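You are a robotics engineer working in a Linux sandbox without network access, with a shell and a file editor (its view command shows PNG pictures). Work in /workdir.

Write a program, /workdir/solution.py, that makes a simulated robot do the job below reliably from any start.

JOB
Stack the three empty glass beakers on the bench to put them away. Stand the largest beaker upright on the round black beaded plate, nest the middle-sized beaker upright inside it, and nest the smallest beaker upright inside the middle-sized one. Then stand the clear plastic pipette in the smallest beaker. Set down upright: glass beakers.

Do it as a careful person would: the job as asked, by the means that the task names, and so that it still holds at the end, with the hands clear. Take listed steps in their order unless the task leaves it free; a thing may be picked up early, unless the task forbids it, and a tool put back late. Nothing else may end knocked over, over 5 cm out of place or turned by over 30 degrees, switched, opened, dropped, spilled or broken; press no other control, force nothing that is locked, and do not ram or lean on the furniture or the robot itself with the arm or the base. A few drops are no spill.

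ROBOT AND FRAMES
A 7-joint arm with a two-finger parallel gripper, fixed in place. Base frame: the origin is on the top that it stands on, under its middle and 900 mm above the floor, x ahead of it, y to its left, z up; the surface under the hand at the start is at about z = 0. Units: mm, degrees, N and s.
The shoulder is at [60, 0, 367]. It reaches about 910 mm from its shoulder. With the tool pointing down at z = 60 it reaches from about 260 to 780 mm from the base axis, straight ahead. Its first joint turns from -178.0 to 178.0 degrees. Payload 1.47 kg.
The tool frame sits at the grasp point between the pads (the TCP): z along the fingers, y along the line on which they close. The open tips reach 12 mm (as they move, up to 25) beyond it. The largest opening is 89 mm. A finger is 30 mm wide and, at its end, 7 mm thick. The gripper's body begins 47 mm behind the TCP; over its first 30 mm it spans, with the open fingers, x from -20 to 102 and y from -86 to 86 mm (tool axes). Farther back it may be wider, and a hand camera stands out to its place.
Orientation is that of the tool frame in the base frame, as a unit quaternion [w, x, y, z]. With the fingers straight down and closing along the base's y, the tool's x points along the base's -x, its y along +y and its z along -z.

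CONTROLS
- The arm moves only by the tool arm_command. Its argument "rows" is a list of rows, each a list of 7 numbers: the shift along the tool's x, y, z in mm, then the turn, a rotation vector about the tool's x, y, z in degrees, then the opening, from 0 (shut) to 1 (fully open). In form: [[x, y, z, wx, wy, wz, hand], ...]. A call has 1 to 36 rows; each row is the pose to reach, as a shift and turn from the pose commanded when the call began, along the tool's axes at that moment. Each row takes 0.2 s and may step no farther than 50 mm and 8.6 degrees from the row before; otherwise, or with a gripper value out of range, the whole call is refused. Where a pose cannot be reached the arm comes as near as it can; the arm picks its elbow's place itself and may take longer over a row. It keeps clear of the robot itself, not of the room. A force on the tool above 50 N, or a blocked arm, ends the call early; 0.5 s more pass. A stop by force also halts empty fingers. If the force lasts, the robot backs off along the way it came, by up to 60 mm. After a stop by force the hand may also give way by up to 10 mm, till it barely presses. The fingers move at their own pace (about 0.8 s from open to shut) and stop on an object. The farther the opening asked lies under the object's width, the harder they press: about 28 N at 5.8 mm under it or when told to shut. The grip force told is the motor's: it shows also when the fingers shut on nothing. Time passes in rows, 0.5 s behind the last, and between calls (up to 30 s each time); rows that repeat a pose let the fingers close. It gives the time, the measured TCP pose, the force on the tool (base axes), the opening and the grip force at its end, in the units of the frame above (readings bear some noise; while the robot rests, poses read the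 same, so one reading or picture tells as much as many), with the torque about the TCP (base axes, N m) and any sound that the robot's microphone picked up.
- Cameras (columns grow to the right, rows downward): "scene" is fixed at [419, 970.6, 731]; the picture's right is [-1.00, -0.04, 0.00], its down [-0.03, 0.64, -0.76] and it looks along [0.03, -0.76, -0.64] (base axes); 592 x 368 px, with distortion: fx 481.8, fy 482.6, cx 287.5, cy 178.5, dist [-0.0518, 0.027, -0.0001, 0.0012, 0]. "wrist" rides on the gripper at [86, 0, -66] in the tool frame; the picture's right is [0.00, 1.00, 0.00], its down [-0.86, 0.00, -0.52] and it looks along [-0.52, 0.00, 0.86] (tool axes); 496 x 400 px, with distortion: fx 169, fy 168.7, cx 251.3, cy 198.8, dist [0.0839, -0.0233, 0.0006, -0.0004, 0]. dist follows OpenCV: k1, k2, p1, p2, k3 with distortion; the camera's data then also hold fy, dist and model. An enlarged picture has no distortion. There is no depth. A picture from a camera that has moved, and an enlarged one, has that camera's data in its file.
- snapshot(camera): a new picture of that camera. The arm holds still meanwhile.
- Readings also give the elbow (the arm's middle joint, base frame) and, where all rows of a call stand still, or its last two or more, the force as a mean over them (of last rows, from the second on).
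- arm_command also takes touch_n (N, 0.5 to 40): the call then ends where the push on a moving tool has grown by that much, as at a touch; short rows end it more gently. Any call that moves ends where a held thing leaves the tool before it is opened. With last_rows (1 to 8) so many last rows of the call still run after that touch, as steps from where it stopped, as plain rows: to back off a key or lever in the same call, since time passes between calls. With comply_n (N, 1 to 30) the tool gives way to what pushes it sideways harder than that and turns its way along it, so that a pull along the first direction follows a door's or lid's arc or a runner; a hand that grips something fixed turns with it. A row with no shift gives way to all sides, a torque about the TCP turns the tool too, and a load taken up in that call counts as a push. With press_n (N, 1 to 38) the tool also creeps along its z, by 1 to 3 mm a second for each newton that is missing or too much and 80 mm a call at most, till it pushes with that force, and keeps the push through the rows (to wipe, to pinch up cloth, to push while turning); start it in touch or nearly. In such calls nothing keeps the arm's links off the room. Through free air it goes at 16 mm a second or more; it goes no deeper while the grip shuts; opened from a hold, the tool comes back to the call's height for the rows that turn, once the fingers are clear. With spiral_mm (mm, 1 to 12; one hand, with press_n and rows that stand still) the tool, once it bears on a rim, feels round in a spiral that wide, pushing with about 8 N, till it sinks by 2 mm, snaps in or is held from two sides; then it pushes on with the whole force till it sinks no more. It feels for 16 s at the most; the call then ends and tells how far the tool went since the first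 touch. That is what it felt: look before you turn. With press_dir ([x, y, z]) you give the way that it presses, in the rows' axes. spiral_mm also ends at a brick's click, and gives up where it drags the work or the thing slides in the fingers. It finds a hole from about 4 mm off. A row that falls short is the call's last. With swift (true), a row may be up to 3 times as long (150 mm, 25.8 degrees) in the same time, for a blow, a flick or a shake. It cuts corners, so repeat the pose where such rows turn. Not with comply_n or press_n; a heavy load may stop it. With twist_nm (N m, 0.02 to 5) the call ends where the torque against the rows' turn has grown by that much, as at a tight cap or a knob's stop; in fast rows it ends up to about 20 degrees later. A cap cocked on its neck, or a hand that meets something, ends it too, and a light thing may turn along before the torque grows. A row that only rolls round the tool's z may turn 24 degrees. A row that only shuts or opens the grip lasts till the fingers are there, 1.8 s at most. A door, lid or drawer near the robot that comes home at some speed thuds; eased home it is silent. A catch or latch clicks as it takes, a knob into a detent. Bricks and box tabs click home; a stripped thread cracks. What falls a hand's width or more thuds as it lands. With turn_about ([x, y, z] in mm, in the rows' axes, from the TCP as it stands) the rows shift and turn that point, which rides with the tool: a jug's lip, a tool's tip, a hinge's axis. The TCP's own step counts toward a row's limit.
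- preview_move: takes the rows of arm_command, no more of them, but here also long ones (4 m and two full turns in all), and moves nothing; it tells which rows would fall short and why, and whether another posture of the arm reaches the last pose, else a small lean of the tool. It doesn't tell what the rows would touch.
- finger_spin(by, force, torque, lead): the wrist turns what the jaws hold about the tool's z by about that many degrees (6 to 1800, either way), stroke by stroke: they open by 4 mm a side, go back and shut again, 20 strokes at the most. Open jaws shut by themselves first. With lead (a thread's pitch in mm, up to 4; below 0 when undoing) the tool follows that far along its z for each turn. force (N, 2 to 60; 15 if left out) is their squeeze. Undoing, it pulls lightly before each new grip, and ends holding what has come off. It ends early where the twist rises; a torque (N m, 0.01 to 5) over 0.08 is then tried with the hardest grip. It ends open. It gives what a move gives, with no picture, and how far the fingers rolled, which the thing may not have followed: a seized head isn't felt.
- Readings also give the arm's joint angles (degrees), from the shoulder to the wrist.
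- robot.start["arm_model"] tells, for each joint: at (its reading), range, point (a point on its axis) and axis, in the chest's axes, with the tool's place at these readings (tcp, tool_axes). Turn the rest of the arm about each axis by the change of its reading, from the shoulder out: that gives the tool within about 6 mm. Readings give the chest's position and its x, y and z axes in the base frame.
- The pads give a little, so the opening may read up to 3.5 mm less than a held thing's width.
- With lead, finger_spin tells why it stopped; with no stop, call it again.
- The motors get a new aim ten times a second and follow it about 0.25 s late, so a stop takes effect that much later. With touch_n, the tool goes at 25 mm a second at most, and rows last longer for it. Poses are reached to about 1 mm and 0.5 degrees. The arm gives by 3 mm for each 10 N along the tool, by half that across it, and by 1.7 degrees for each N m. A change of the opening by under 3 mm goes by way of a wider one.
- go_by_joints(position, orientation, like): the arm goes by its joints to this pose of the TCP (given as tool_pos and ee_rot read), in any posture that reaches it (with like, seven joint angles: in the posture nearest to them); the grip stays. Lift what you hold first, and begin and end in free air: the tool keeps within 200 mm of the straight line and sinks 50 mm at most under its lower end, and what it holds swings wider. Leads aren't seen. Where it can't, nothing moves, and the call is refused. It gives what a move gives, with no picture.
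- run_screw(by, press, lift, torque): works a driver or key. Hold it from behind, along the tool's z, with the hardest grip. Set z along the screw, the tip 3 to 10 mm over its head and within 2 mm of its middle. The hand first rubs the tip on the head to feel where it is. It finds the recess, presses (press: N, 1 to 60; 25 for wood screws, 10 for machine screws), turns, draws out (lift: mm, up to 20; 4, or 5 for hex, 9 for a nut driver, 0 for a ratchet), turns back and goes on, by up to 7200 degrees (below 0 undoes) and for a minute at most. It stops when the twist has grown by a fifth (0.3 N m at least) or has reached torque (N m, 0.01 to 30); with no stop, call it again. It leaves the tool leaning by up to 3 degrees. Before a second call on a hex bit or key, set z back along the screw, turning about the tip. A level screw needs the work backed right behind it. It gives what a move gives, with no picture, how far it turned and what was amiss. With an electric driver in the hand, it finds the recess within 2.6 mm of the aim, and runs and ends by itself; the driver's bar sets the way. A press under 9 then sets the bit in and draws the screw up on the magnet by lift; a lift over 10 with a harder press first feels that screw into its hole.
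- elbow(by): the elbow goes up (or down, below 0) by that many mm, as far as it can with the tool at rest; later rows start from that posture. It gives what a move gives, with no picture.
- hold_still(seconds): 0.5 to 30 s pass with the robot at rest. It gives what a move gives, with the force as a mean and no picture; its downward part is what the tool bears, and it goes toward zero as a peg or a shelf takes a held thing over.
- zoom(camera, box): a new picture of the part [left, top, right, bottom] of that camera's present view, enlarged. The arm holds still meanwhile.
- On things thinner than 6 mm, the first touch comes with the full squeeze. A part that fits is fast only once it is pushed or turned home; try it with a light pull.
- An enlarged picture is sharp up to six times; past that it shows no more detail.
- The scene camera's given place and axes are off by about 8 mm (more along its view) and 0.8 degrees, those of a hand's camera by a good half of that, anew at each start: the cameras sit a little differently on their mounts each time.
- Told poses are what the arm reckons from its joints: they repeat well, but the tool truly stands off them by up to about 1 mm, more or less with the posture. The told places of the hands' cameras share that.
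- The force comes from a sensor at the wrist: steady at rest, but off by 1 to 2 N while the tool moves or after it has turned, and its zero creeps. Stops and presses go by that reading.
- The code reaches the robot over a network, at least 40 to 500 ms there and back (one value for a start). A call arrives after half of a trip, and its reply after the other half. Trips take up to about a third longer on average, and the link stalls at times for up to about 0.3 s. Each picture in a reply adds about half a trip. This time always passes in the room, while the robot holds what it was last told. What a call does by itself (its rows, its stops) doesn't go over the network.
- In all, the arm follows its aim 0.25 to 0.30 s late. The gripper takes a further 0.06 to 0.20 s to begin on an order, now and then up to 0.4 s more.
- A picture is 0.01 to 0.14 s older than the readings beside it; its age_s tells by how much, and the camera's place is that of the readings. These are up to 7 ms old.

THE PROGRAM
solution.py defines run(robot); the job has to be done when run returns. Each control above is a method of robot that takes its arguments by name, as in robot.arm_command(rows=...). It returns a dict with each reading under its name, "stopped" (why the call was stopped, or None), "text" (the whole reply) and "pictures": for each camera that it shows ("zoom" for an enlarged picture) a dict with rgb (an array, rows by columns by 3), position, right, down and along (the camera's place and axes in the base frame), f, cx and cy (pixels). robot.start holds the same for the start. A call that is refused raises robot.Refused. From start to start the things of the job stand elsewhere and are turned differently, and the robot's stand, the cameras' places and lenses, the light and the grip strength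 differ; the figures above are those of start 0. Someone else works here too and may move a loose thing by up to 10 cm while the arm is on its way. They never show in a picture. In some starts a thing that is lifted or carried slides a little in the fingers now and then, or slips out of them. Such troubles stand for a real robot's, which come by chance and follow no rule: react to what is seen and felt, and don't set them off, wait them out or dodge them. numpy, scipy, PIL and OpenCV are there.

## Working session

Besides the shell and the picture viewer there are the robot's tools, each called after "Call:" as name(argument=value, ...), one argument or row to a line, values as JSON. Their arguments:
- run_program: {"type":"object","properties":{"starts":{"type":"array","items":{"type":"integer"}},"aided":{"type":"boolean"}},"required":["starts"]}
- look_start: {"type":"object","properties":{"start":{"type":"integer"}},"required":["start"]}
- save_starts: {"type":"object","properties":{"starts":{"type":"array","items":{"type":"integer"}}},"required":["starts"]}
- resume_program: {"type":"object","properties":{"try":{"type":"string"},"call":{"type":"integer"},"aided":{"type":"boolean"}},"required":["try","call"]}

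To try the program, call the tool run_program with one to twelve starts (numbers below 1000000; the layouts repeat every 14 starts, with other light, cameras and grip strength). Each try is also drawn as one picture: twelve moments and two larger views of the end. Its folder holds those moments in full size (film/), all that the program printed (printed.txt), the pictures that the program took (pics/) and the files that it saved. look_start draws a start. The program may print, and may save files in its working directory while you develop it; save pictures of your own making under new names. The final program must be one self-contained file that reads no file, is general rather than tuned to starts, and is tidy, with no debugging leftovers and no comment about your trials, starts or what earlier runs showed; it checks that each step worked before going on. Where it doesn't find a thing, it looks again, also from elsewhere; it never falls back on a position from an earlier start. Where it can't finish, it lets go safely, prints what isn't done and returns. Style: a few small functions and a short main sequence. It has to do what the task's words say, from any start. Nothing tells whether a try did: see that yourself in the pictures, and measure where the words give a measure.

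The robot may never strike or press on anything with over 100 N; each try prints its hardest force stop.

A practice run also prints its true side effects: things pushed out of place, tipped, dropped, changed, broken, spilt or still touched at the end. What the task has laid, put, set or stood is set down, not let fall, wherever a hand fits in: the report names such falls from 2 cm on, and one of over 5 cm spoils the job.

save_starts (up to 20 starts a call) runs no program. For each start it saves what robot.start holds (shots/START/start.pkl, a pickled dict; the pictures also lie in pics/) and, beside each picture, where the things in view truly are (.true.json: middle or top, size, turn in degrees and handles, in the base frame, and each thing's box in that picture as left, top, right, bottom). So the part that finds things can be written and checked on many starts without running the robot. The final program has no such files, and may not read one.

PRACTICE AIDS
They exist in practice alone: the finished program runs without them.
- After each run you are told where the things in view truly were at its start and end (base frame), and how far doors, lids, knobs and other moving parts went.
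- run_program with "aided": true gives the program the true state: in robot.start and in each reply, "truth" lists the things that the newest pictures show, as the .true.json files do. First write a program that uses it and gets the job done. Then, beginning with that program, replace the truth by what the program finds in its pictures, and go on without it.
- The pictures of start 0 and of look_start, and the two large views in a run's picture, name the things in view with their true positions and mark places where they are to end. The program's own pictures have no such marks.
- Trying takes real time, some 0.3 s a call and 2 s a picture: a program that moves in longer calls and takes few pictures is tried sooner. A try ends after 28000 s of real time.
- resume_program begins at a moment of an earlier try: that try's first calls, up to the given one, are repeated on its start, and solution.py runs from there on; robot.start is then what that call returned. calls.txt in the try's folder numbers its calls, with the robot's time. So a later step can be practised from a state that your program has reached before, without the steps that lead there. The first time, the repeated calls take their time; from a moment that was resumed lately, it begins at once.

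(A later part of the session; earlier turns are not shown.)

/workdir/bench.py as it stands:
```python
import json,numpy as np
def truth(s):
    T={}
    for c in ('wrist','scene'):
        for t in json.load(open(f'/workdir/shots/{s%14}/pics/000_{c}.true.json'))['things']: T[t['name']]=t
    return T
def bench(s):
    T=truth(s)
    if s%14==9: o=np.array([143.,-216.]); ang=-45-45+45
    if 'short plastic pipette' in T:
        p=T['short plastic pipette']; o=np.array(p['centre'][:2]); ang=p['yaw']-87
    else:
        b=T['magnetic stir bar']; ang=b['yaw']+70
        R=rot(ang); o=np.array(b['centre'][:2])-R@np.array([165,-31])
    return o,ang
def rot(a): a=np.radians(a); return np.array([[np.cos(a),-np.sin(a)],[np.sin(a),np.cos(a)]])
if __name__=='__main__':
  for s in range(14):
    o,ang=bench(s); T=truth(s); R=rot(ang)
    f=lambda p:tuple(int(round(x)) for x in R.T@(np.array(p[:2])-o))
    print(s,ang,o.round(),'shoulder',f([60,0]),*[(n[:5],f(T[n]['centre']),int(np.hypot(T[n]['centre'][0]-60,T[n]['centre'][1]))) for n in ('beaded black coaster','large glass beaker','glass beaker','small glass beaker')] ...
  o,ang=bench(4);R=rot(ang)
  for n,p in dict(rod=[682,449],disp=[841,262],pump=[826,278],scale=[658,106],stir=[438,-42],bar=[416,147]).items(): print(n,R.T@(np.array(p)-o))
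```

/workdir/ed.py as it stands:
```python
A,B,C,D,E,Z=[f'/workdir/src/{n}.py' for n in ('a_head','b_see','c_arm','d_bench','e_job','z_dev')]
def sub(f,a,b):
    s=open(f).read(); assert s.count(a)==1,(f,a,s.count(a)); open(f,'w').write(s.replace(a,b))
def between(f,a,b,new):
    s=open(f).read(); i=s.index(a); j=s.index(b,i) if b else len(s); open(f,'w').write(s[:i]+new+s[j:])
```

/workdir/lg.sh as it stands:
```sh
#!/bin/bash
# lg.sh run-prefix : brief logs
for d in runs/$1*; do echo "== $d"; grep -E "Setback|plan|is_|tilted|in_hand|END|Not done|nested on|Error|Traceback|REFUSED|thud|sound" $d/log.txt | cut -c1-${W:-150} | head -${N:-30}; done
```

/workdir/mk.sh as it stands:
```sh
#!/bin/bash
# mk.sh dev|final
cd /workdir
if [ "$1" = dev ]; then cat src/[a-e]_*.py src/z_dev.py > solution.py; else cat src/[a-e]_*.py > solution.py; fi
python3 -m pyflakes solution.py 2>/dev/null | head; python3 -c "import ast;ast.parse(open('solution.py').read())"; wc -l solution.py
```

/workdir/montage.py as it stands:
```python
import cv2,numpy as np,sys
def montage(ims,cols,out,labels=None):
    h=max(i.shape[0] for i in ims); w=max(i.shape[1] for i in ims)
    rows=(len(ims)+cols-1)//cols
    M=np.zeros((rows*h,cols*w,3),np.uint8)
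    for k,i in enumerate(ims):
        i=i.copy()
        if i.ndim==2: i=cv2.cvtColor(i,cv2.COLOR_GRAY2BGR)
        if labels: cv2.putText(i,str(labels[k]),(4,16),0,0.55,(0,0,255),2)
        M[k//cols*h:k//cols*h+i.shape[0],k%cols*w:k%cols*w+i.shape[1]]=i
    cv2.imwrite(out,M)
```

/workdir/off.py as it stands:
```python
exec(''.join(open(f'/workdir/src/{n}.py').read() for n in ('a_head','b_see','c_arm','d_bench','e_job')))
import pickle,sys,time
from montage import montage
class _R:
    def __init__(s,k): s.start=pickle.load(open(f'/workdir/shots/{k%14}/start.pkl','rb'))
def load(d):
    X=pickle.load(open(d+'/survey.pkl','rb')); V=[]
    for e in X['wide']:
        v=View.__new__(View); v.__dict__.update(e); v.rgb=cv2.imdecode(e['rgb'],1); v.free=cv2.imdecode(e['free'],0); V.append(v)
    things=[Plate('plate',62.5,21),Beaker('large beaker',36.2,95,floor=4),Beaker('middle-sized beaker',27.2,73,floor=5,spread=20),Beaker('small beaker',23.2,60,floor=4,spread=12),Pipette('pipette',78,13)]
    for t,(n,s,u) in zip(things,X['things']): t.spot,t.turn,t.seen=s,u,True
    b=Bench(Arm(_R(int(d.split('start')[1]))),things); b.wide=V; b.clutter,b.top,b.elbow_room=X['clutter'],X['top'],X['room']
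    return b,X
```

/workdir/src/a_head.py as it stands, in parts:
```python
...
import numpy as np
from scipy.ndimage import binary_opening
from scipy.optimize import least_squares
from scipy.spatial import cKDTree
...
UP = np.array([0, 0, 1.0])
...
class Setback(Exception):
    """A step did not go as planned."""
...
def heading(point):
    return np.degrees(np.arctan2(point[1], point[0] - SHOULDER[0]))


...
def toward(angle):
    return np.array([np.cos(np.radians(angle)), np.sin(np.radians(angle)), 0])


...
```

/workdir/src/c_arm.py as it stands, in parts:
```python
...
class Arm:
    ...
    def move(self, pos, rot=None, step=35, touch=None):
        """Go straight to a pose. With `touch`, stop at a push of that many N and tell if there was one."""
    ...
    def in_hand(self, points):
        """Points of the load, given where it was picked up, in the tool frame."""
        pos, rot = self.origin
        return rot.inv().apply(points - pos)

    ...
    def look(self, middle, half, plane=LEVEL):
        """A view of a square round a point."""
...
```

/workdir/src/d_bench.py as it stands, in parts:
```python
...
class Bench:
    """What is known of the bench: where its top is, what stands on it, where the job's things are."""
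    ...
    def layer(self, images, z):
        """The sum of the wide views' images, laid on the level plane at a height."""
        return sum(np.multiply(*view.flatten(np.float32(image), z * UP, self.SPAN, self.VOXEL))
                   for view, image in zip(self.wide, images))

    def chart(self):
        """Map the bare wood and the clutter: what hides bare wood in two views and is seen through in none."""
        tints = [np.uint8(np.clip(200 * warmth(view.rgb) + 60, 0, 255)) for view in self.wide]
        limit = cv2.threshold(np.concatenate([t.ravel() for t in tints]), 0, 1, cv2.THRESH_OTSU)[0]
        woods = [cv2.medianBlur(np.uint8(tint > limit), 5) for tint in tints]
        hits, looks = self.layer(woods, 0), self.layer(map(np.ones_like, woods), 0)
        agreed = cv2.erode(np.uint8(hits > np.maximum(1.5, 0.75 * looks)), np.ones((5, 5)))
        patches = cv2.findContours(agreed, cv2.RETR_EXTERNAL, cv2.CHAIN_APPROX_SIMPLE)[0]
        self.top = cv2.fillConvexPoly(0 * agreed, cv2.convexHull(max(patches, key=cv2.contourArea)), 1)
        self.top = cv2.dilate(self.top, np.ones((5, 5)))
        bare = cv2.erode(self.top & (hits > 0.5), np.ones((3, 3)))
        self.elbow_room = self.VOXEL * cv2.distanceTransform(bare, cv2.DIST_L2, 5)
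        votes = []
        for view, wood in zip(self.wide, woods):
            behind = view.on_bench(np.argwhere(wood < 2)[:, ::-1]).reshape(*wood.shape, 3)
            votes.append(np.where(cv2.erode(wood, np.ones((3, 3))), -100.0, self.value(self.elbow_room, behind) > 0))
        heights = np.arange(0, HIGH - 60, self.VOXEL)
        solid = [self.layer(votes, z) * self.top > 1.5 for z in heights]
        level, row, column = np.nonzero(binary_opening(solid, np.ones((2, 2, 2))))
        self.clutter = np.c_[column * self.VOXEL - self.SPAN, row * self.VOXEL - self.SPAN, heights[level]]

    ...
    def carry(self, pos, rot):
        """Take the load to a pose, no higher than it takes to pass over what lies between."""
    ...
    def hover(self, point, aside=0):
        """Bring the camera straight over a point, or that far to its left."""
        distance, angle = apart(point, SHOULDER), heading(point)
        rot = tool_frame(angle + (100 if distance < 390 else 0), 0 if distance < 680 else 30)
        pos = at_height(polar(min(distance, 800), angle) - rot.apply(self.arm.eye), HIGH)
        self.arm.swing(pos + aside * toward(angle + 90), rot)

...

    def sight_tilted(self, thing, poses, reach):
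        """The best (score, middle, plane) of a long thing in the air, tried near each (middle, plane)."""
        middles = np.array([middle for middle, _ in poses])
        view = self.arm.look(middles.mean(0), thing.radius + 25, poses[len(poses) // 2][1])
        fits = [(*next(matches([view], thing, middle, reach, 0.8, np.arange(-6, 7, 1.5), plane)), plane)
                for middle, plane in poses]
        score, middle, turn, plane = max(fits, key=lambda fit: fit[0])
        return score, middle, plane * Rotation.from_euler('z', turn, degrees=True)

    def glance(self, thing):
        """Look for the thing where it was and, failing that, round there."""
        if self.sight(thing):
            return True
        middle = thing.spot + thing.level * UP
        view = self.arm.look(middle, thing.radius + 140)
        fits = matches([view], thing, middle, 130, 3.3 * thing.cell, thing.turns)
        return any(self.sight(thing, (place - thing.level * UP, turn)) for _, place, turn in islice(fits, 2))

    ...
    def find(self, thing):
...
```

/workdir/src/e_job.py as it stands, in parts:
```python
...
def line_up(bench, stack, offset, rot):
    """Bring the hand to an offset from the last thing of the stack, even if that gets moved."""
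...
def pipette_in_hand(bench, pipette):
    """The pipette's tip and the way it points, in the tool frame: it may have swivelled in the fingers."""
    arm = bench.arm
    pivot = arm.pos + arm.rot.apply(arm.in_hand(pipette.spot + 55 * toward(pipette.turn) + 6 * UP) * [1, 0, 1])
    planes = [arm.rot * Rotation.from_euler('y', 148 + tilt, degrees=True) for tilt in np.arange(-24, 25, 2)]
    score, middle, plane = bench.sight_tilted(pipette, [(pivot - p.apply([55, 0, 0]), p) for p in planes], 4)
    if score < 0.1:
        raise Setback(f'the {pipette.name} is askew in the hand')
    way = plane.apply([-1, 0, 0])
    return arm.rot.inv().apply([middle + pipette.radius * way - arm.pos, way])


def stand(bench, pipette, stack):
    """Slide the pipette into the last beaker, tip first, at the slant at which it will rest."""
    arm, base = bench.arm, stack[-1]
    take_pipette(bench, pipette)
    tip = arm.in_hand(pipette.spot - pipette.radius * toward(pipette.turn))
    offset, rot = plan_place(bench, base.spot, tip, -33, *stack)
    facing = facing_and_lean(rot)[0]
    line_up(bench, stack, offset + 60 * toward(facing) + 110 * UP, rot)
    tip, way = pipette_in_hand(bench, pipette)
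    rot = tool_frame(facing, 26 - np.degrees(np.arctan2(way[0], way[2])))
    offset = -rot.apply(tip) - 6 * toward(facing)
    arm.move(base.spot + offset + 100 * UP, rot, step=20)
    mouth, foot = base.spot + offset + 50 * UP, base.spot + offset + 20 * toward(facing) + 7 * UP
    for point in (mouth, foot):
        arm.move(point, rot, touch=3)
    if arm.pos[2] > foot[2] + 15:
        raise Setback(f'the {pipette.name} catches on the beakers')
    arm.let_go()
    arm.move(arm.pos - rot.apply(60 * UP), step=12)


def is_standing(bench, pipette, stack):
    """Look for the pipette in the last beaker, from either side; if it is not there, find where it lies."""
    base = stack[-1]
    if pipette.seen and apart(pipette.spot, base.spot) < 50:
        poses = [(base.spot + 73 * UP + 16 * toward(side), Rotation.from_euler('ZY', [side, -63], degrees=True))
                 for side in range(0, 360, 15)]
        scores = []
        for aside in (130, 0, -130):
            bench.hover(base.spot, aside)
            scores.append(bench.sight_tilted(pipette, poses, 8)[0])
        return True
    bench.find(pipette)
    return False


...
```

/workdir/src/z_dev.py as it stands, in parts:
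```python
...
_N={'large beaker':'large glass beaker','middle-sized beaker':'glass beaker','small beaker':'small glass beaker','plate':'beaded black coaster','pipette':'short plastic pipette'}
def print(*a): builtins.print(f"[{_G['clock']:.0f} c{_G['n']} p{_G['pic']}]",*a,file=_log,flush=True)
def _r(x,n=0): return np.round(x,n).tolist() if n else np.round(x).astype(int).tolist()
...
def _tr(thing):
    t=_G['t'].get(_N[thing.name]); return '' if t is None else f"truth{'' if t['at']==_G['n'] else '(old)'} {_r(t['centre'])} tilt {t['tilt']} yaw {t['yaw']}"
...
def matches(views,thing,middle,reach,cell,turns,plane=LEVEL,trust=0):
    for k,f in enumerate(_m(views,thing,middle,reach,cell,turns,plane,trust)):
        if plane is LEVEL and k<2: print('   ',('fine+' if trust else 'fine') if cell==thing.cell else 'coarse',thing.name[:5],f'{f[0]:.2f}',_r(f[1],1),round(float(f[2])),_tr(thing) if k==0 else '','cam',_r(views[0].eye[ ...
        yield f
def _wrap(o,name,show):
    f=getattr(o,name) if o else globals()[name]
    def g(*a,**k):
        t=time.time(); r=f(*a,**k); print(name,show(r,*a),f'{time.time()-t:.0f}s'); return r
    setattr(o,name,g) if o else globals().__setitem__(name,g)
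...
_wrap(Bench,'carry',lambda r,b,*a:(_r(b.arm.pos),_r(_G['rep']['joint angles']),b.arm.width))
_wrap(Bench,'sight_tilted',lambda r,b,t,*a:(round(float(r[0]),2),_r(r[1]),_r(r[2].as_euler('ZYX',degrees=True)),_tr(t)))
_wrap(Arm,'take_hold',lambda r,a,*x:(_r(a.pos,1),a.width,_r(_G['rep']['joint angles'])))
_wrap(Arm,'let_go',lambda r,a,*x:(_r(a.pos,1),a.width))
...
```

View /workdir/v/a.png

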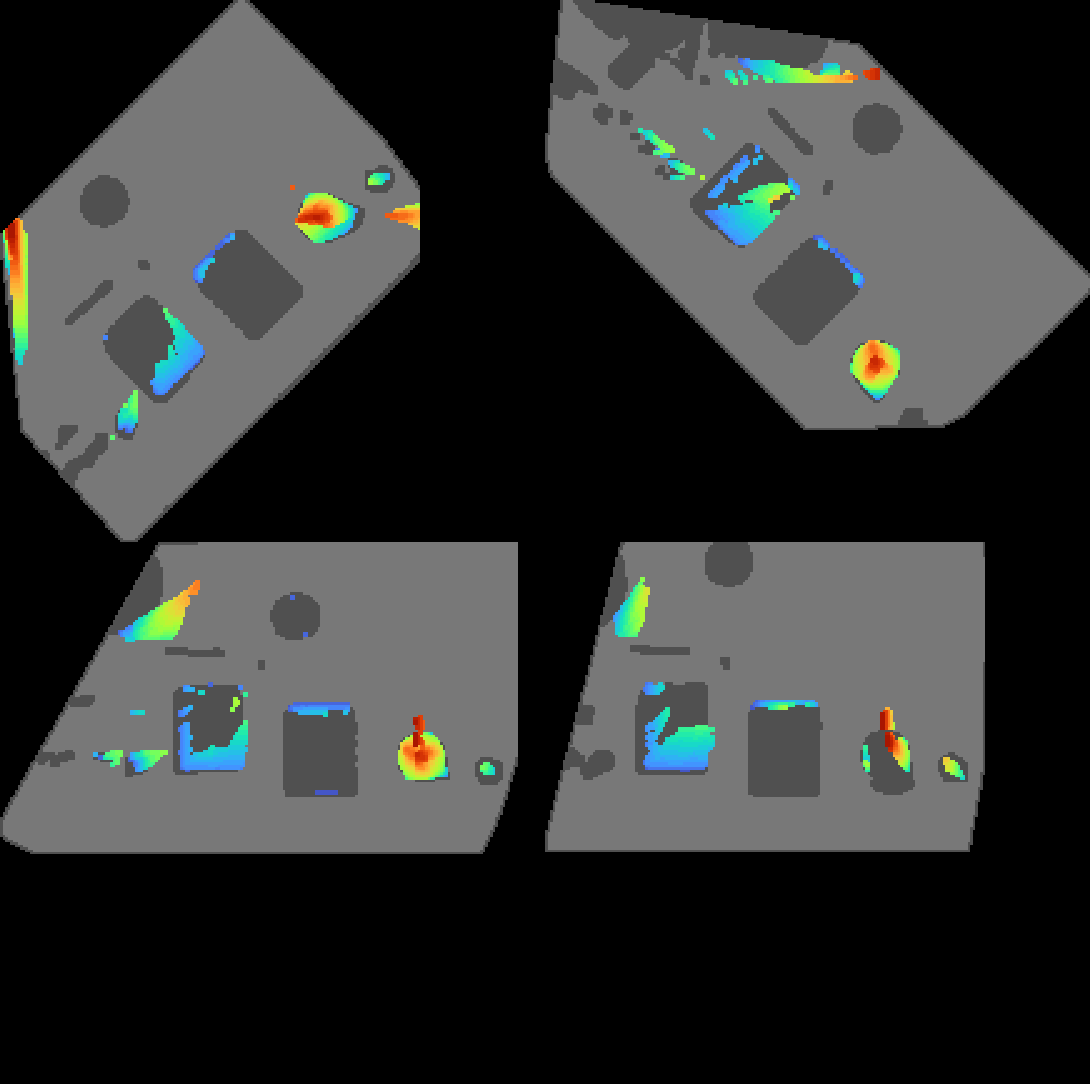

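```bash
cd /workdir && python3 - <<'EOF'
from ed import *
sub(A,'from scipy.ndimage import binary_opening\n','')
sub(D,'''        solid = [self.layer(votes, z) * self.top > 1.5 for z in heights]
        level, row, column = np.nonzero(binary_opening(solid, np.ones((2, 2, 2))))
''','''        needed = [np.maximum(1.5, SHARE * self.layer(map(np.ones_like, woods), z)) for z in heights]
        level, row, column = np.nonzero(np.array([self.layer(votes, z) * self.top for z in heights]) > needed)
''')
EOF
cat > t15.py <<'EOF'
exec(open('off.py').read())
import bench as B
def show(b,s):
    C=b.clutter; hm=np.zeros(b.top.shape); np.maximum.at(hm,((C[:,1]+1080)//6,(C[:,0]+1080)//6),C[:,2]+6)
    im=cv2.applyColorMap(np.uint8(hm),cv2.COLORMAP_TURBO); im[hm==0]=(b.top[...,None]*80+(b.elbow_room>0)[...,None]*40)[hm==0]
    o,ang=B.bench(s); M=np.c_[B.rot(ang)*2.5/6,(o+B.rot(ang)@[-150,-400]+1080)/6]
    im=cv2.warpAffine(im,M,(370,280),flags=cv2.WARP_INVERSE_MAP); P=lambda a,b:(int((a+150)/2.5),int((b+400)/2.5))
    cv2.circle(im,P(547,-145),5,(255,255,255),1)
    return im[::-1]
if __name__=='__main__':
  ims=[]
  for SHARE in (0,0.25,0.35):
    for d in ('012_start0','012_start9','012_start11','012_start10'):
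        b,X=load('runs/'+d); b.chart(); ims.append(show(b,int(d[9:])))
  montage(ims,4,'v/a.png')
EOF
python3 t15.py
```

```text
(no output)
```

View /workdir/v/a.png

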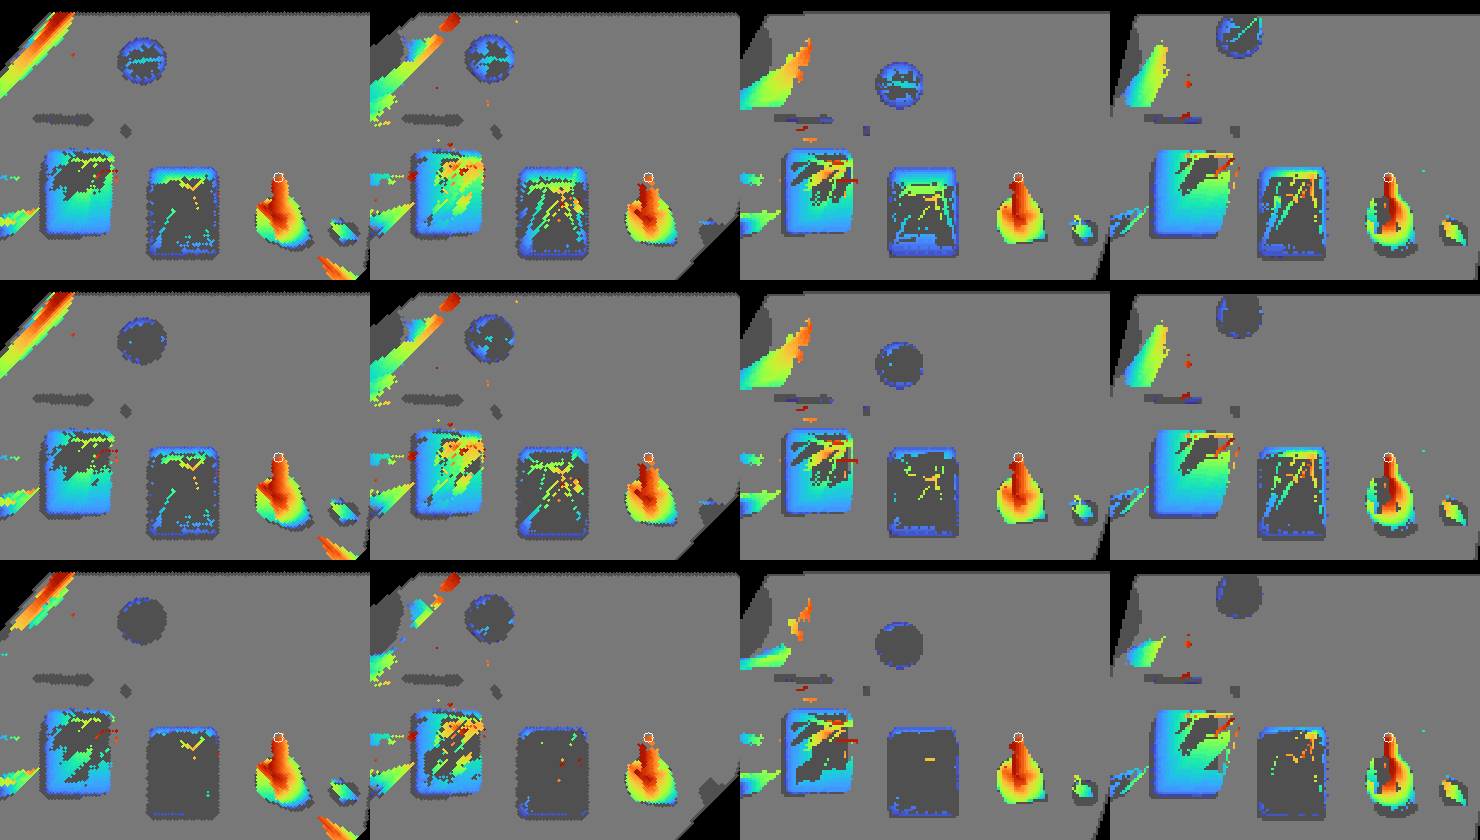

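```bash
cd /workdir && for s in 0 11; do echo == $s; grep -E "Setback|plan|tilted|in_hand|let_go|fine.? (middl|small).*(83|75|76|84)\.0\]" runs/012_start$s/log.txt | cut -c1-170; done; echo == 9; grep -E "Setback|plan|left" runs/012_start9/log.txt | cut -c1-170
```

```text
== 0
[90 c72 p40] plan yaw 0 lean 15 room 30 r 783 off [0, 0, 77] 1s
[121 c88 p43] plan yaw -45 lean 15 room 23 r 397 off [-1, 0, 77] 0s
[135 c99 p45] let_go ([320.6, 299.6, 83.2], 88.9) 1s
[149 c109 p47] plan yaw 25 lean -0 room 30 r 688 off [0, 0, 75] 0s
[174 c125 p50] plan yaw 45 lean 0 room 2 r 398 off [0, 0, 74] 0s
[193 c136 p52] let_go ([321.9, 299.0, 85.8], 0.0) 2s
[202 c143 p53]     fine+ middl 0.42 [320.6, 297.9, 83.0] 145 truth [321, 298, 48] tilt 0 yaw 157.0 cam 369
[205 c146 p54] plan yaw 0 lean -0 room 30 r 533 off [0, 0, 62] 0s
[228 c162 p57] plan yaw 45 lean -0 room 2 r 396 off [0, 0, 62] 0s
[247 c173 p59] let_go ([321.5, 299.1, 76.7], 0.0) 2s
[255 c180 p60]     fine+ small 0.35 [321.6, 301.6, 75.0] -61 truth [321, 298, 45] tilt 0 yaw 157.0 cam 369
[260 c183 p61] plan yaw -151 lean 30 room 12 r 225 off [43, 40, 27] 0s
[292 c199 p64] plan yaw -95 lean -33 room 30 r 399 off [-26, 25, 135] 0s
[306 c209 p67] sight_tilted (0.22, [345, 270, 201], [141, -53, -6], 'truth [341, 279, 196] tilt 26 yaw -156.0') 14s
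[306 c209 p67] pipette_in_hand ([118, -3, 68], [0.94, -0.08, 0.34]) 14s
[317 c212 p67] Setback: the pipette catches on the beakers.
[318 c213 p67] plan yaw -95 lean 30 room 30 r 520 off [-27, 52, 29] 0s
[329 c218 p67] let_go ([473.3, 326.9, 29.6], 28.1) 1s
[339 c225 p68] plan yaw -95 lean 30 room 30 r 518 off [-26, 53, 27] 0s
[367 c241 p71] plan yaw -95 lean -33 room 30 r 399 off [-25, 27, 135] 0s
[380 c251 p74] sight_tilted (0.21, [343, 276, 200], [140, -59, -5], 'truth [343, 281, 195] tilt 26 yaw -156.0') 11s
[380 c251 p74] pipette_in_hand ([111, 0, 81], [0.9, -0.05, 0.44]) 11s
[398 c255 p74] let_go ([303.3, 320.6, 159.6], 28.1) 1s
[405 c262 p75] sight_tilted (0.54, [307, 314, 93], [133, -62, -12], 'truth [306, 316, 88] tilt 29 yaw -157.0') 8s
[414 c265 p76] sight_tilted (0.65, [307, 315, 95], [135, -63, 0], 'truth [306, 316, 88] tilt 29 yaw -157.0') 8s
[423 c268 p77] sight_tilted (0.45, [337, 290, 95], [-33, -63, 3], 'truth [306, 316, 88] tilt 29 yaw -157.0') 11s
== 11
[126 c82 p46] plan yaw 15 lean 15 room 30 r 714 off [0, 0, 77] 2s
[143 c90 p48] Setback: the large beaker has been moved.
[159 c101 p51] plan yaw 0 lean 15 room 30 r 723 off [0, 0, 77] 2s
[192 c117 p54] plan yaw -45 lean 15 room 20 r 381 off [1, 0, 78] 0s
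[210 c128 p56] let_go ([434.0, -74.8, 84.0], 88.3) 2s
[229 c138 p58] plan None 0s
[229 c138 p58] plan yaw -30 lean 45 room 30 r 806 off [0, 0, 55] 1s
[263 c154 p61] plan yaw -95 lean 45 room 30 r 520 off [0, -1, 56] 0s
[274 c159 p61] let_go ([548.1, -178.3, 55.2], 74.3) 2s
[286 c166 p62] plan yaw 0 lean -0 room 30 r 520 off [0, 0, 75] 0s
[316 c182 p65] plan yaw -45 lean -0 room 1 r 382 off [0, 0, 74] 0s
[339 c193 p67] let_go ([433.6, -73.9, 84.6], 0.0) 3s
[351 c200 p68]     fine+ middl 0.46 [433.0, -74.3, 83.0] -147 truth [430, -75, 48] tilt 0 yaw -144.0 cam 375
[358 c203 p69] plan yaw 0 lean -0 room 30 r 518 off [0, 0, 62] 0s
[386 c219 p72] plan yaw -45 lean -0 room 2 r 380 off [0, 0, 62] 0s
[408 c230 p74] let_go ([433.7, -74.4, 76.5], 0.0) 2s
[420 c237 p75]     fine+ small 0.44 [434.9, -75.6, 75.0] 72 truth [433, -75, 45] tilt 0 yaw -80.0 cam 376
[426 c241 p76] plan yaw -130 lean 30 room 16 r 203 off [59, -2, 27] 0s
[463 c257 p79] plan yaw -95 lean -33 room 30 r 382 off [9, 35, 136] 0s
[481 c267 p82] sight_tilted (0.35, [428, -104, 195], [70, -65, 3], 'truth [426, -104, 196] tilt 26 yaw 143.0') 10s
[481 c267 p82] pipette_in_hand ([108, 0, 95], [0.85, 0.03, 0.53]) 10s
[496 c271 p82] let_go ([442.4, -49.5, 161.0], 28.1) 1s
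[508 c278 p83] sight_tilted (0.5, [434, -63, 83], [83, -63, 6], 'truth [436, -54, 88] tilt 29 yaw 128.0') 8s
[517 c281 p84] sight_tilted (0.59, [437, -56, 95], [75, -63, 0], 'truth [436, -54, 88] tilt 29 yaw 128.0') 7s
[527 c284 p85] sight_tilted (0.03, [428, -64, 83], [92, -62, 12], 'truth [436, -54, 88] tilt 29 yaw 128.0') 7s
== 9
[116 c82 p46] plan yaw 0 lean 45 room 30 r 777 off [0, 0, 77] 1s
[149 c98 p49] plan yaw 45 lean 45 room 3 r 297 off [0, 0, 77] 0s
[183 c119 p53] plan None 1s
[183 c119 p53] plan yaw 0 lean 15 room 1 r 734 off [0, 0, 55] 2s
[198 c127 p55] Setback: the middle-sized beaker has been moved.
[212 c138 p58] plan None 1s
[212 c138 p58] plan yaw -45 lean 45 room 12 r 719 off [0, 0, 55] 2s
[244 c154 p61] plan yaw -95 lean 45 room 30 r 480 off [1, 0, 55] 0s
[265 c166 p62] plan yaw 0 lean -0 room 30 r 480 off [0, 0, 75] 0s
[292 c182 p65] plan yaw -45 lean 0 room 2 r 298 off [0, 0, 74] 0s
[330 c203 p69] plan yaw 0 lean -0 room 30 r 558 off [0, 0, 62] 0s
[355 c219 p72] plan yaw -45 lean 0 room 2 r 298 off [0, 0, 63] 0s
[391 c240 p76] plan yaw -128 lean 30 room 1 r 248 off [40, -43, 27] 0s
[425 c256 p79] plan yaw -45 lean -33 room 30 r 300 off [6, 36, 135] 0s
```

```bash
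cd /workdir && python3 - <<'EOF'
from ed import *
sub(D,'SHARE *','0.3 *')
between(D,'    def sight_tilted','    def glance','''    def sight_tilted(self, thing, poses, turns):
        """The (score, middle, plane) of a long thing in the air, fitted near each (middle, plane)."""
        middles = np.array([middle for middle, _ in poses])
        view = self.arm.look(middles.mean(0), thing.radius + 25, poses[len(poses) // 2][1])
        for middle, plane in poses:
            score, middle, turn = next(matches([view], thing, middle, 8, 0.8, turns, plane))
            yield score, middle, plane * Rotation.from_euler('z', turn, degrees=True)

''')
between(E,'    planes = [arm.rot *','    way = plane.apply','''    tilts = np.arange(-24, 25, 2)
    planes = [arm.rot * Rotation.from_euler('y', 148 + tilt, degrees=True) for tilt in tilts]
    fits = list(bench.sight_tilted(pipette, [(pivot - p.apply([55, 0, 0]), p) for p in planes], (-1.5, 0, 1.5)))
    score, middle, plane = fits[np.argmax([fit[0] for fit in fits] - np.abs(tilts) / 250)]
    if score < 0.1:
        raise Setback(f'the {pipette.name} is askew in the hand')
''')
sub(E,'''    line_up(bench, stack, offset + 60 * toward(facing) + 110 * UP, rot)
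''','''    bench.carry(base.spot + offset + 120 * toward(heading(base.spot)) + 110 * UP, rot)
''')
sub(E,'''    arm.move(base.spot + offset + 100 * UP, rot, step=20)
''','''    line_up(bench, stack, offset + 60 * toward(facing) + 110 * UP, rot)
    arm.move(base.spot + offset + 100 * UP, rot, step=20)
''')
between(E,'        scores = []','    bench.find(pipette)\n    return False','''        for aside in (0, 130, -130):
            bench.hover(base.spot, aside)
            if any(score > 0.4 for score, _, _ in bench.sight_tilted(pipette, poses, np.arange(-12, 13, 2))):
                return True
''')
between(Z,"_wrap(Bench,'sight_tilted'","_wrap(Arm,'take_hold'",'''_st=Bench.sight_tilted
def _tilted(b,t,*a):
    f=list(_st(b,t,*a)); r=max(f,key=lambda x:x[0]); print('tilted',_r([100*x[0] for x in f]),_r(r[1]),_r(r[2].as_euler('ZYX',degrees=True)),_tr(t)); return f
Bench.sight_tilted=_tilted
_pic=Arm.picture
def _picture(a,*x):
    v=_pic(a,*x); t=a.load and _G['t'].get(_N[a.load.name])
    if t and t['at']==_G['n']:
        c=a.load.spot+(5 if a.load.name=='pipette' else a.load.height/2)*UP; d=a.rot.inv().apply(np.array(t['centre'])-a.pos)-a.in_hand(c)
        print('    held' if np.linalg.norm(d)<3.5 else '    SLID',a.load.name[:5],_r(d),'tilt',t['tilt'],'w',a.width)
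    return v
Arm.picture=_picture
''')
EOF
sed -i 's/Setback|plan|is_|tilted|in_hand|END/Setback|plan|SLID|left the|tilted|in_hand|END/' lg.sh; ./mk.sh dev
```

```text
908 solution.py
```

Call:
run_program(
  starts=[10,1,2,3,4,5,6,7],
  aided=true,
)

```text
start 10: the program ran to its end; ended at 705 s after 388 calls; force stops 0; side effects: none; picture: runs/013_start10/film.png
truly, at the start (base frame, mm): large glass beaker middle [798.0, -263.0, 48.0], turned 16.0 degrees; beaded black coaster middle [357.0, 50.0, 11.0], turned 177.0 degrees; glass beaker middle [504.0, -213.0, 37.0], turned 173.0 degrees; small glass beaker middle [499.0, 92.0, 30.0], turned 88.0 degrees; short plastic pipette middle [183.0, -160.0, 5.0], turned 87.0 degrees; stirrer speed dial middle [192.0, -274.0, 57.0], turned to 0.0 degrees (shut 0.0, open 270.0); magnetic stirrer middle [230.0, -340.0, 25.0], turned 180.0 degrees; dropper cap middle [60.0, -420.0, 85.0], turned 180.0 degrees; scale tare button middle [435.0, -304.0, 19.0], slid to -0.0 (shut 0.0, open 2.0); magnetic stirrer plug middle [350.0, -638.0, 110.0], turned 180.0 degrees; magnetic stir bar middle [348.0, -191.0, 4.0], turned -70.0 degrees; scale middle [490.0, -390.0, 9.0], turned 180.0 degrees; magnetic stirrer cord middle [313.0, -547.0, 15.0]; dropper bottle middle [60.0, -420.0, 64.0], turned 180.0 degrees; dropper cap middle [-25.0, -420.0, 85.0], turned -173.0 degrees; unlabelled perfume bottle middle [50.0, -310.0, 36.0], turned 175.0 degrees
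truly, at the end (base frame, mm): large glass beaker middle [356.0, 48.0, 55.0], turned 40.0 degrees; beaded black coaster middle [357.0, 50.0, 11.0], turned 177.0 degrees; glass beaker middle [356.0, 48.0, 48.0], turned -108.0 degrees; small glass beaker middle [356.0, 48.0, 45.0], turned 130.0 degrees; short plastic pipette middle [462.0, -118.0, 5.0], turned 158.0 degrees; magnetic stir bar middle [348.0, -191.0, 4.0], turned -70.0 degrees; scale tare button middle [435.0, -304.0, 19.0], slid to -0.0 (shut 0.0, open 2.0); stirrer speed dial middle [192.0, -274.0, 57.0], turned to 0.0 degrees (shut 0.0, open 270.0); magnetic stirrer middle [230.0, -340.0, 25.0], turned 180.0 degrees; scale middle [490.0, -390.0, 9.0], turned 180.0 degrees
truly, parts that move: stirrer speed dial turns from 0 (shut) to 270 (open) degrees: 0 at the start, 0 to 0 on the way, 0 at the end; scale tare button slides from 0 (shut) to 2 (open) mm: -0 at the start, -0 to -0 on the way, -0 at the end; alcohol pump slides from 0 (shut) to 13 (open) mm: -0 at the start, -0 to -0 on the way, -0 at the end

start 1: the program ran to its end; ended at 251 s after 186 calls; force stops 6, the hardest at 50 N; side effects: none; picture: runs/013_start1/film.png
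truly, at the start (base frame, mm): large glass beaker middle [600.0, 528.0, 48.0], turned -66.0 degrees; beaded black coaster middle [400.0, 361.0, 11.0], turned 87.0 degrees; glass beaker middle [773.0, 352.0, 37.0], turned 90.0 degrees; small glass beaker middle [498.0, 450.0, 30.0], turned 145.0 degrees; short plastic pipette middle [348.0, 123.0, 5.0], turned 132.0 degrees; magnetic stir bar middle [487.0, 218.0, 4.0], turned -25.0 degrees; stirrer speed dial middle [436.0, 48.0, 57.0], turned to 0.0 degrees (shut 0.0, open 270.0); scale tare button middle [629.0, 199.0, 19.0], slid to -0.0 (shut 0.0, open 2.0)
truly, at the end (base frame, mm): large glass beaker middle [401.0, 361.0, 55.0], turned -108.0 degrees; beaded black coaster middle [400.0, 361.0, 11.0], turned 87.0 degrees; glass beaker middle [511.0, -260.0, 37.0], turned 89.0 degrees; small glass beaker middle [498.0, 450.0, 30.0], turned 145.0 degrees; short plastic pipette middle [348.0, 123.0, 5.0], turned 132.0 degrees; dropper cap middle [385.0, -208.0, 85.0], turned -128.0 degrees; dropper cap middle [446.0, -148.0, 85.0], turned -135.0 degrees; dropper cap middle [325.0, -269.0, 85.0], turned -121.0 degrees; dropper bottle middle [385.0, -208.0, 64.0], turned -128.0 degrees; dropper bottle middle [446.0, -148.0, 64.0], turned -135.0 degrees; dropper bottle middle [325.0, -269.0, 64.0], turned -121.0 degrees; gift box flap middle [261.0, -360.0, 105.0], turned to -0.0 degrees (shut 0.0, open 150.0); unlabelled perfume bottle middle [361.0, -78.0, 36.0], turned -140.0 degrees; short glass funnel middle [297.0, -155.0, 35.0], turned -45.0 degrees; perfume bottle cap middle [240.0, -71.0, 73.0], turned -130.0 degrees; atomiser button middle [170.0, -141.0, 108.0], slid to -0.0 (shut 0.0, open 5.0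)
truly, parts that move: stirrer speed dial turns from 0 (shut) to 270 (open) degrees: 0 at the start, 0 to 0 on the way, 0 at the end; scale tare button slides from 0 (shut) to 2 (open) mm: -0 at the start, -0 to -0 on the way, -0 at the end; alcohol pump slides from 0 (shut) to 13 (open) mm: -0 at the start, -0 to -0 on the way, -0 at the end; gift box flap turns from 0 (shut) to 150 (open) degrees: -0 at the start, -0 to -0 on the way, -0 at the end; atomiser button slides from 0 (shut) to 5 (open) mm: -0 at the start, -0 to -0 on the way, -0 at the end

start 2: the program ran to its end; ended at 446 s after 304 calls; force stops 0; side effects: none; picture: runs/013_start2/film.png
truly, at the start (base frame, mm): large glass beaker middle [879.0, 72.0, 48.0], turned 32.0 degrees; beaded black coaster middle [410.0, 55.0, 11.0], turned 26.0 degrees; glass beaker middle [826.0, -194.0, 37.0], turned 80.0 degrees; small glass beaker middle [754.0, -70.0, 30.0], turned -19.0 degrees; short plastic pipette middle [233.0, -110.0, 5.0], turned 87.0 degrees; magnetic stir bar middle [398.0, -141.0, 4.0], turned -70.0 degrees
truly, at the end (base frame, mm): large glass beaker middle [412.0, 48.0, 55.0], turned 71.0 degrees; beaded black coaster middle [411.0, 50.0, 11.0], turned 26.0 degrees; glass beaker middle [414.0, 43.0, 48.0], turned 129.0 degrees; small glass beaker middle [414.0, 42.0, 45.0], turned 61.0 degrees; short plastic pipette middle [411.0, 64.0, 88.0], turned 151.0 degrees; magnetic stir bar middle [398.0, -141.0, 4.0], turned -70.0 degrees; scale tare button middle [485.0, -254.0, 19.0], slid to -0.0 (shut 0.0, open 2.0); stirrer speed dial middle [242.0, -224.0, 57.0], turned to 0.0 degrees (shut 0.0, open 270.0); magnetic stirrer middle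 [280.0, -290.0, 25.0], turned 180.0 degrees; scale middle [540.0, -340.0, 9.0], turned 180.0 degrees
truly, parts that move: alcohol pump slides from 0 (shut) to 13 (open) mm: -0 at the start, -0 to -0 on the way, -0 at the end; scale tare button slides from 0 (shut) to 2 (open) mm: -0 at the start, -0 to -0 on the way, -0 at the end; stirrer speed dial turns from 0 (shut) to 270 (open) degrees: 0 at the start, 0 to 0 on the way, 0 at the end

start 3: the program ran to its end; ended at 426 s after 270 calls; force stops 0; side effects: none; picture: runs/013_start3/film.png
truly, at the start (base frame, mm): large glass beaker middle [743.0, 359.0, 48.0], turned 127.0 degrees; beaded black coaster middle [194.0, 171.0, 11.0], turned -40.0 degrees; glass beaker middle [643.0, 574.0, 37.0], turned 22.0 degrees; small glass beaker middle [497.0, 408.0, 30.0], turned 110.0 degrees; short plastic pipette middle [313.0, 87.0, 5.0], turned 132.0 degrees; stirrer speed dial middle [400.0, 13.0, 57.0], turned to 0.0 degrees (shut 0.0, open 270.0); dropper cap middle [410.0, -184.0, 85.0], turned -135.0 degrees; magnetic stirrer middle [474.0, -7.0, 25.0], turned -135.0 degrees; dropper bottle middle [410.0, -184.0, 64.0], turned -135.0 degrees; dropper cap middle [350.0, -244.0, 85.0], turned -128.0 degrees; magnetic stir bar middle [452.0, 183.0, 4.0], turned -25.0 degrees; unlabelled perfume bottle middle [325.0, -113.0, 36.0], turned -140.0 degrees; scale tare button middle [593.0, 164.0, 19.0], slid to -0.0 (shut 0.0, open 2.0); perfume bottle cap middle [205.0, -106.0, 73.0], turned -130.0 degrees; dropper bottle middle [350.0, -244.0, 64.0], turned -128.0 degrees; magnetic stirrer plug middle [769.0, -133.0, 110.0], turned -135.0 degrees
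truly, at the end (base frame, mm): large glass beaker middle [194.0, 172.0, 55.0], turned -131.0 degrees; beaded black coaster middle [194.0, 171.0, 11.0], turned -40.0 degrees; glass beaker middle [194.0, 172.0, 48.0], turned 11.0 degrees; small glass beaker middle [195.0, 172.0, 45.0], turned 49.0 degrees; short plastic pipette middle [180.0, 187.0, 88.0], turned -171.0 degrees; stirrer speed dial middle [400.0, 13.0, 57.0], turned to 0.0 degrees (shut 0.0, open 270.0); perfume bottle cap middle [205.0, -106.0, 73.0], turned -130.0 degrees; magnetic stir bar middle [452.0, 183.0, 4.0], turned -25.0 degrees; unlabelled perfume bottle middle [205.0, -106.0, 36.0], turned -130.0 degrees; magnetic stirrer middle [474.0, -7.0, 25.0], turned -135.0 degrees; unlabelled perfume bottle middle [325.0, -113.0, 36.0], turned -140.0 degrees; atomiser button middle [134.0, -177.0, 108.0], slid to -0.0 (shut 0.0, open 5.0); dropper cap middle [410.0, -184.0, 85.0], turned -135.0 degrees; dropper bottle middle [410.0, -184.0, 64.0], turned -135.0 degrees; dropper cap middle [350.0, -244.0, 85.0], turned -128.0 degrees; perfume atomiser middle [134.0, -177.0, 49.0], turned -135.0 degrees
truly, parts that move: stirrer speed dial turns from 0 (shut) to 270 (open) degrees: 0 at the start, 0 to 0 on the way, 0 at the end; scale tare button slides from 0 (shut) to 2 (open) mm: -0 at the start, -0 to -0 on the way, -0 at the end; alcohol pump slides from 0 (shut) to 13 (open) mm: -0 at the start, -0 to -0 on the way, -0 at the end; atomiser button slides from 0 (shut) to 5 (open) mm: -0 at the start, -0 to -0 on the way, -0 at the end

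start 4: the program ran to its end; ended at 373 s after 233 calls; force stops 0; side effects: none; picture: runs/013_start4/film.png
truly, at the start (base frame, mm): large glass beaker middle [510.0, 346.0, 48.0], turned -38.0 degrees; beaded black coaster middle [330.0, 245.0, 11.0], turned 39.0 degrees; glass beaker middle [584.0, 272.0, 37.0], turned -63.0 degrees; small glass beaker middle [496.0, 176.0, 30.0], turned -174.0 degrees; short plastic pipette middle [277.0, 52.0, 5.0], turned 132.0 degrees
truly, at the end (base frame, mm): large glass beaker middle [330.0, 247.0, 55.0], turned 12.0 degrees; beaded black coaster middle [330.0, 246.0, 11.0], turned 39.0 degrees; glass beaker middle [330.0, 246.0, 48.0], turned -117.0 degrees; small glass beaker middle [330.0, 246.0, 46.0], turned 135.0 degrees; short plastic pipette middle [315.0, 262.0, 88.0], turned 165.0 degrees; magnetic stir bar middle [416.0, 147.0, 4.0], turned -25.0 degrees; stirrer speed dial middle [365.0, -22.0, 57.0], turned to 0.0 degrees (shut 0.0, open 270.0); scale tare button middle [558.0, 128.0, 19.0], slid to -0.0 (shut 0.0, open 2.0); magnetic stirrer middle [438.0, -42.0, 25.0], turned -135.0 degrees; scale middle [658.0, 106.0, 9.0], turned -135.0 degrees; alcohol pump middle [826.0, 278.0, 199.0], slid to -0.0 (shut 0.0, open 13.0)
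truly, parts that move: alcohol pump slides from 0 (shut) to 13 (open) mm: -0 at the start, -0 to -0 on the way, -0 at the end; scale tare button slides from 0 (shut) to 2 (open) mm: -0 at the start, -0 to -0 on the way, -0 at the end; stirrer speed dial turns from 0 (shut) to 270 (open) degrees: 0 at the start, 0 to 0 on the way, 0 at the end; atomiser button slides from 0 (shut) to 5 (open) mm: -0 at the start, -0 to -0 on the way, -0 at the end

start 5: the program ran to its end; ended at 370 s after 251 calls; force stops 0; side effects: none; picture: runs/013_start5/film.png
truly, at the start (base frame, mm): large glass beaker middle [588.0, 563.0, 48.0], turned 103.0 degrees; beaded black coaster middle [407.0, 383.0, 11.0], turned -54.0 degrees; glass beaker middle [687.0, 372.0, 37.0], turned -33.0 degrees; small glass beaker middle [477.0, 542.0, 30.0], turned -165.0 degrees; short plastic pipette middle [313.0, 87.0, 5.0], turned 132.0 degrees
truly, at the end (base frame, mm): large glass beaker middle [406.0, 383.0, 55.0], turned 59.0 degrees; beaded black coaster middle [407.0, 383.0, 11.0], turned -54.0 degrees; glass beaker middle [408.0, 379.0, 48.0], turned -13.0 degrees; small glass beaker middle [408.0, 379.0, 45.0], turned -123.0 degrees; short plastic pipette middle [391.0, 392.0, 88.0], turned -150.0 degrees; magnetic stir bar middle [452.0, 182.0, 4.0], turned -25.0 degrees; stirrer speed dial middle [400.0, 13.0, 57.0], turned to 0.0 degrees (shut 0.0, open 270.0); scale tare button middle [593.0, 163.0, 19.0], slid to -0.0 (shut 0.0, open 2.0); magnetic stirrer middle [474.0, -7.0, 25.0], turned -135.0 degrees
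truly, parts that move: stirrer speed dial turns from 0 (shut) to 270 (open) degrees: 0 at the start, 0 to 0 on the way, 0 at the end; alcohol pump slides from 0 (shut) to 13 (open) mm: -0 at the start, -0 to -0 on the way, -0 at the end; scale tare button slides from 0 (shut) to 2 (open) mm: -0 at the start, -0 to -0 on the way, -0 at the end

start 6: the program ran to its end; ended at 380 s after 197 calls; force stops 0; side effects: none; picture: runs/013_start6/film.png
truly, at the start (base frame, mm): large glass beaker middle [558.0, 651.0, 48.0], turned 31.0 degrees; beaded black coaster middle [294.0, 341.0, 11.0], turned -86.0 degrees; glass beaker middle [426.0, 159.0, 37.0], turned 111.0 degrees; small glass beaker middle [390.0, 477.0, 30.0], turned -80.0 degrees; short plastic pipette middle [242.0, 17.0, 5.0], turned 132.0 degrees
truly, at the end (base frame, mm): large glass beaker middle [295.0, 342.0, 55.0], turned -11.0 degrees; beaded black coaster middle [294.0, 341.0, 11.0], turned -86.0 degrees; glass beaker middle [426.0, 159.0, 37.0], turned 111.0 degrees; small glass beaker middle [390.0, 477.0, 30.0], turned -80.0 degrees; alcohol pump middle [790.0, 242.0, 199.0], slid to -0.0 (shut 0.0, open 13.0); alcohol dispenser middle [806.0, 227.0, 84.0], turned -135.0 degrees; plastic measuring cylinder middle [940.0, 319.0, 100.0], turned 45.0 degrees; scale middle [622.0, 71.0, 9.0], turned -135.0 degrees; stirring rod middle [647.0, 414.0, 3.0], turned 45.0 degrees; scale tare button middle [523.0, 93.0, 19.0], slid to -0.0 (shut 0.0, open 2.0)
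truly, parts that move: alcohol pump slides from 0 (shut) to 13 (open) mm: -0 at the start, -0 to -0 on the way, -0 at the end; scale tare button slides from 0 (shut) to 2 (open) mm: -0 at the start, -0 to -0 on the way, -0 at the end; stirrer speed dial turns from 0 (shut) to 270 (open) degrees: 0 at the start, 0 to 0 on the way, 0 at the end

start 7: the program ran to its end; ended at 400 s after 261 calls; force stops 0; side effects: none; picture: runs/013_start7/film.png
truly, at the start (base frame, mm): large glass beaker middle [808.0, -257.0, 48.0], turned -34.0 degrees; beaded black coaster middle [426.0, -9.0, 11.0], turned -56.0 degrees; glass beaker middle [529.0, -188.0, 37.0], turned 17.0 degrees; small glass beaker middle [883.0, -68.0, 30.0], turned -159.0 degrees; short plastic pipette middle [283.0, -160.0, 5.0], turned 87.0 degrees; dropper cap middle [160.0, -420.0, 85.0], turned 180.0 degrees; dropper cap middle [75.0, -420.0, 85.0], turned -173.0 degrees; dropper bottle middle [160.0, -420.0, 64.0], turned 180.0 degrees; stirrer speed dial middle [292.0, -274.0, 57.0], turned to 0.0 degrees (shut 0.0, open 270.0); magnetic stirrer middle [330.0, -340.0, 25.0], turned 180.0 degrees; dropper cap middle [-10.0, -420.0, 85.0], turned -166.0 degrees; dropper bottle middle [75.0, -420.0, 64.0], turned -173.0 degrees; magnetic stirrer plug middle [450.0, -638.0, 110.0], turned 180.0 degrees; unlabelled perfume bottle middle [150.0, -310.0, 36.0], turned 175.0 degrees; perfume bottle cap middle [70.0, -220.0, 73.0], turned -175.0 degrees; magnetic stirrer cord middle [413.0, -547.0, 15.0]
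truly, at the end (base frame, mm): large glass beaker middle [427.0, -9.0, 55.0], turned 28.0 degrees; beaded black coaster middle [426.0, -9.0, 11.0], turned -56.0 degrees; glass beaker middle [425.0, -9.0, 48.0], turned -7.0 degrees; small glass beaker middle [424.0, -9.0, 45.0], turned 114.0 degrees; short plastic pipette middle [429.0, 12.0, 88.0], turned 141.0 degrees; magnetic stir bar middle [448.0, -191.0, 4.0], turned -70.0 degrees; stirrer speed dial middle [292.0, -274.0, 57.0], turned to 0.0 degrees (shut 0.0, open 270.0); scale tare button middle [535.0, -304.0, 19.0], slid to -0.0 (shut 0.0, open 2.0); magnetic stirrer middle [330.0, -340.0, 25.0], turned 180.0 degrees; scale middle [590.0, -390.0, 9.0], turned 180.0 degrees
truly, parts that move: stirrer speed dial turns from 0 (shut) to 270 (open) degrees: 0 at the start, 0 to 0 on the way, 0 at the end; alcohol pump slides from 0 (shut) to 13 (open) mm: -0 at the start, -0 to -0 on the way, -0 at the end; scale tare button slides from 0 (shut) to 2 (open) mm: -0 at the start, -0 to -0 on the way, -0 at the end; atomiser button slides from 0 (shut) to 5 (open) mm: -0 at the start, -0 to -0 on the way, -0 at the end
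```

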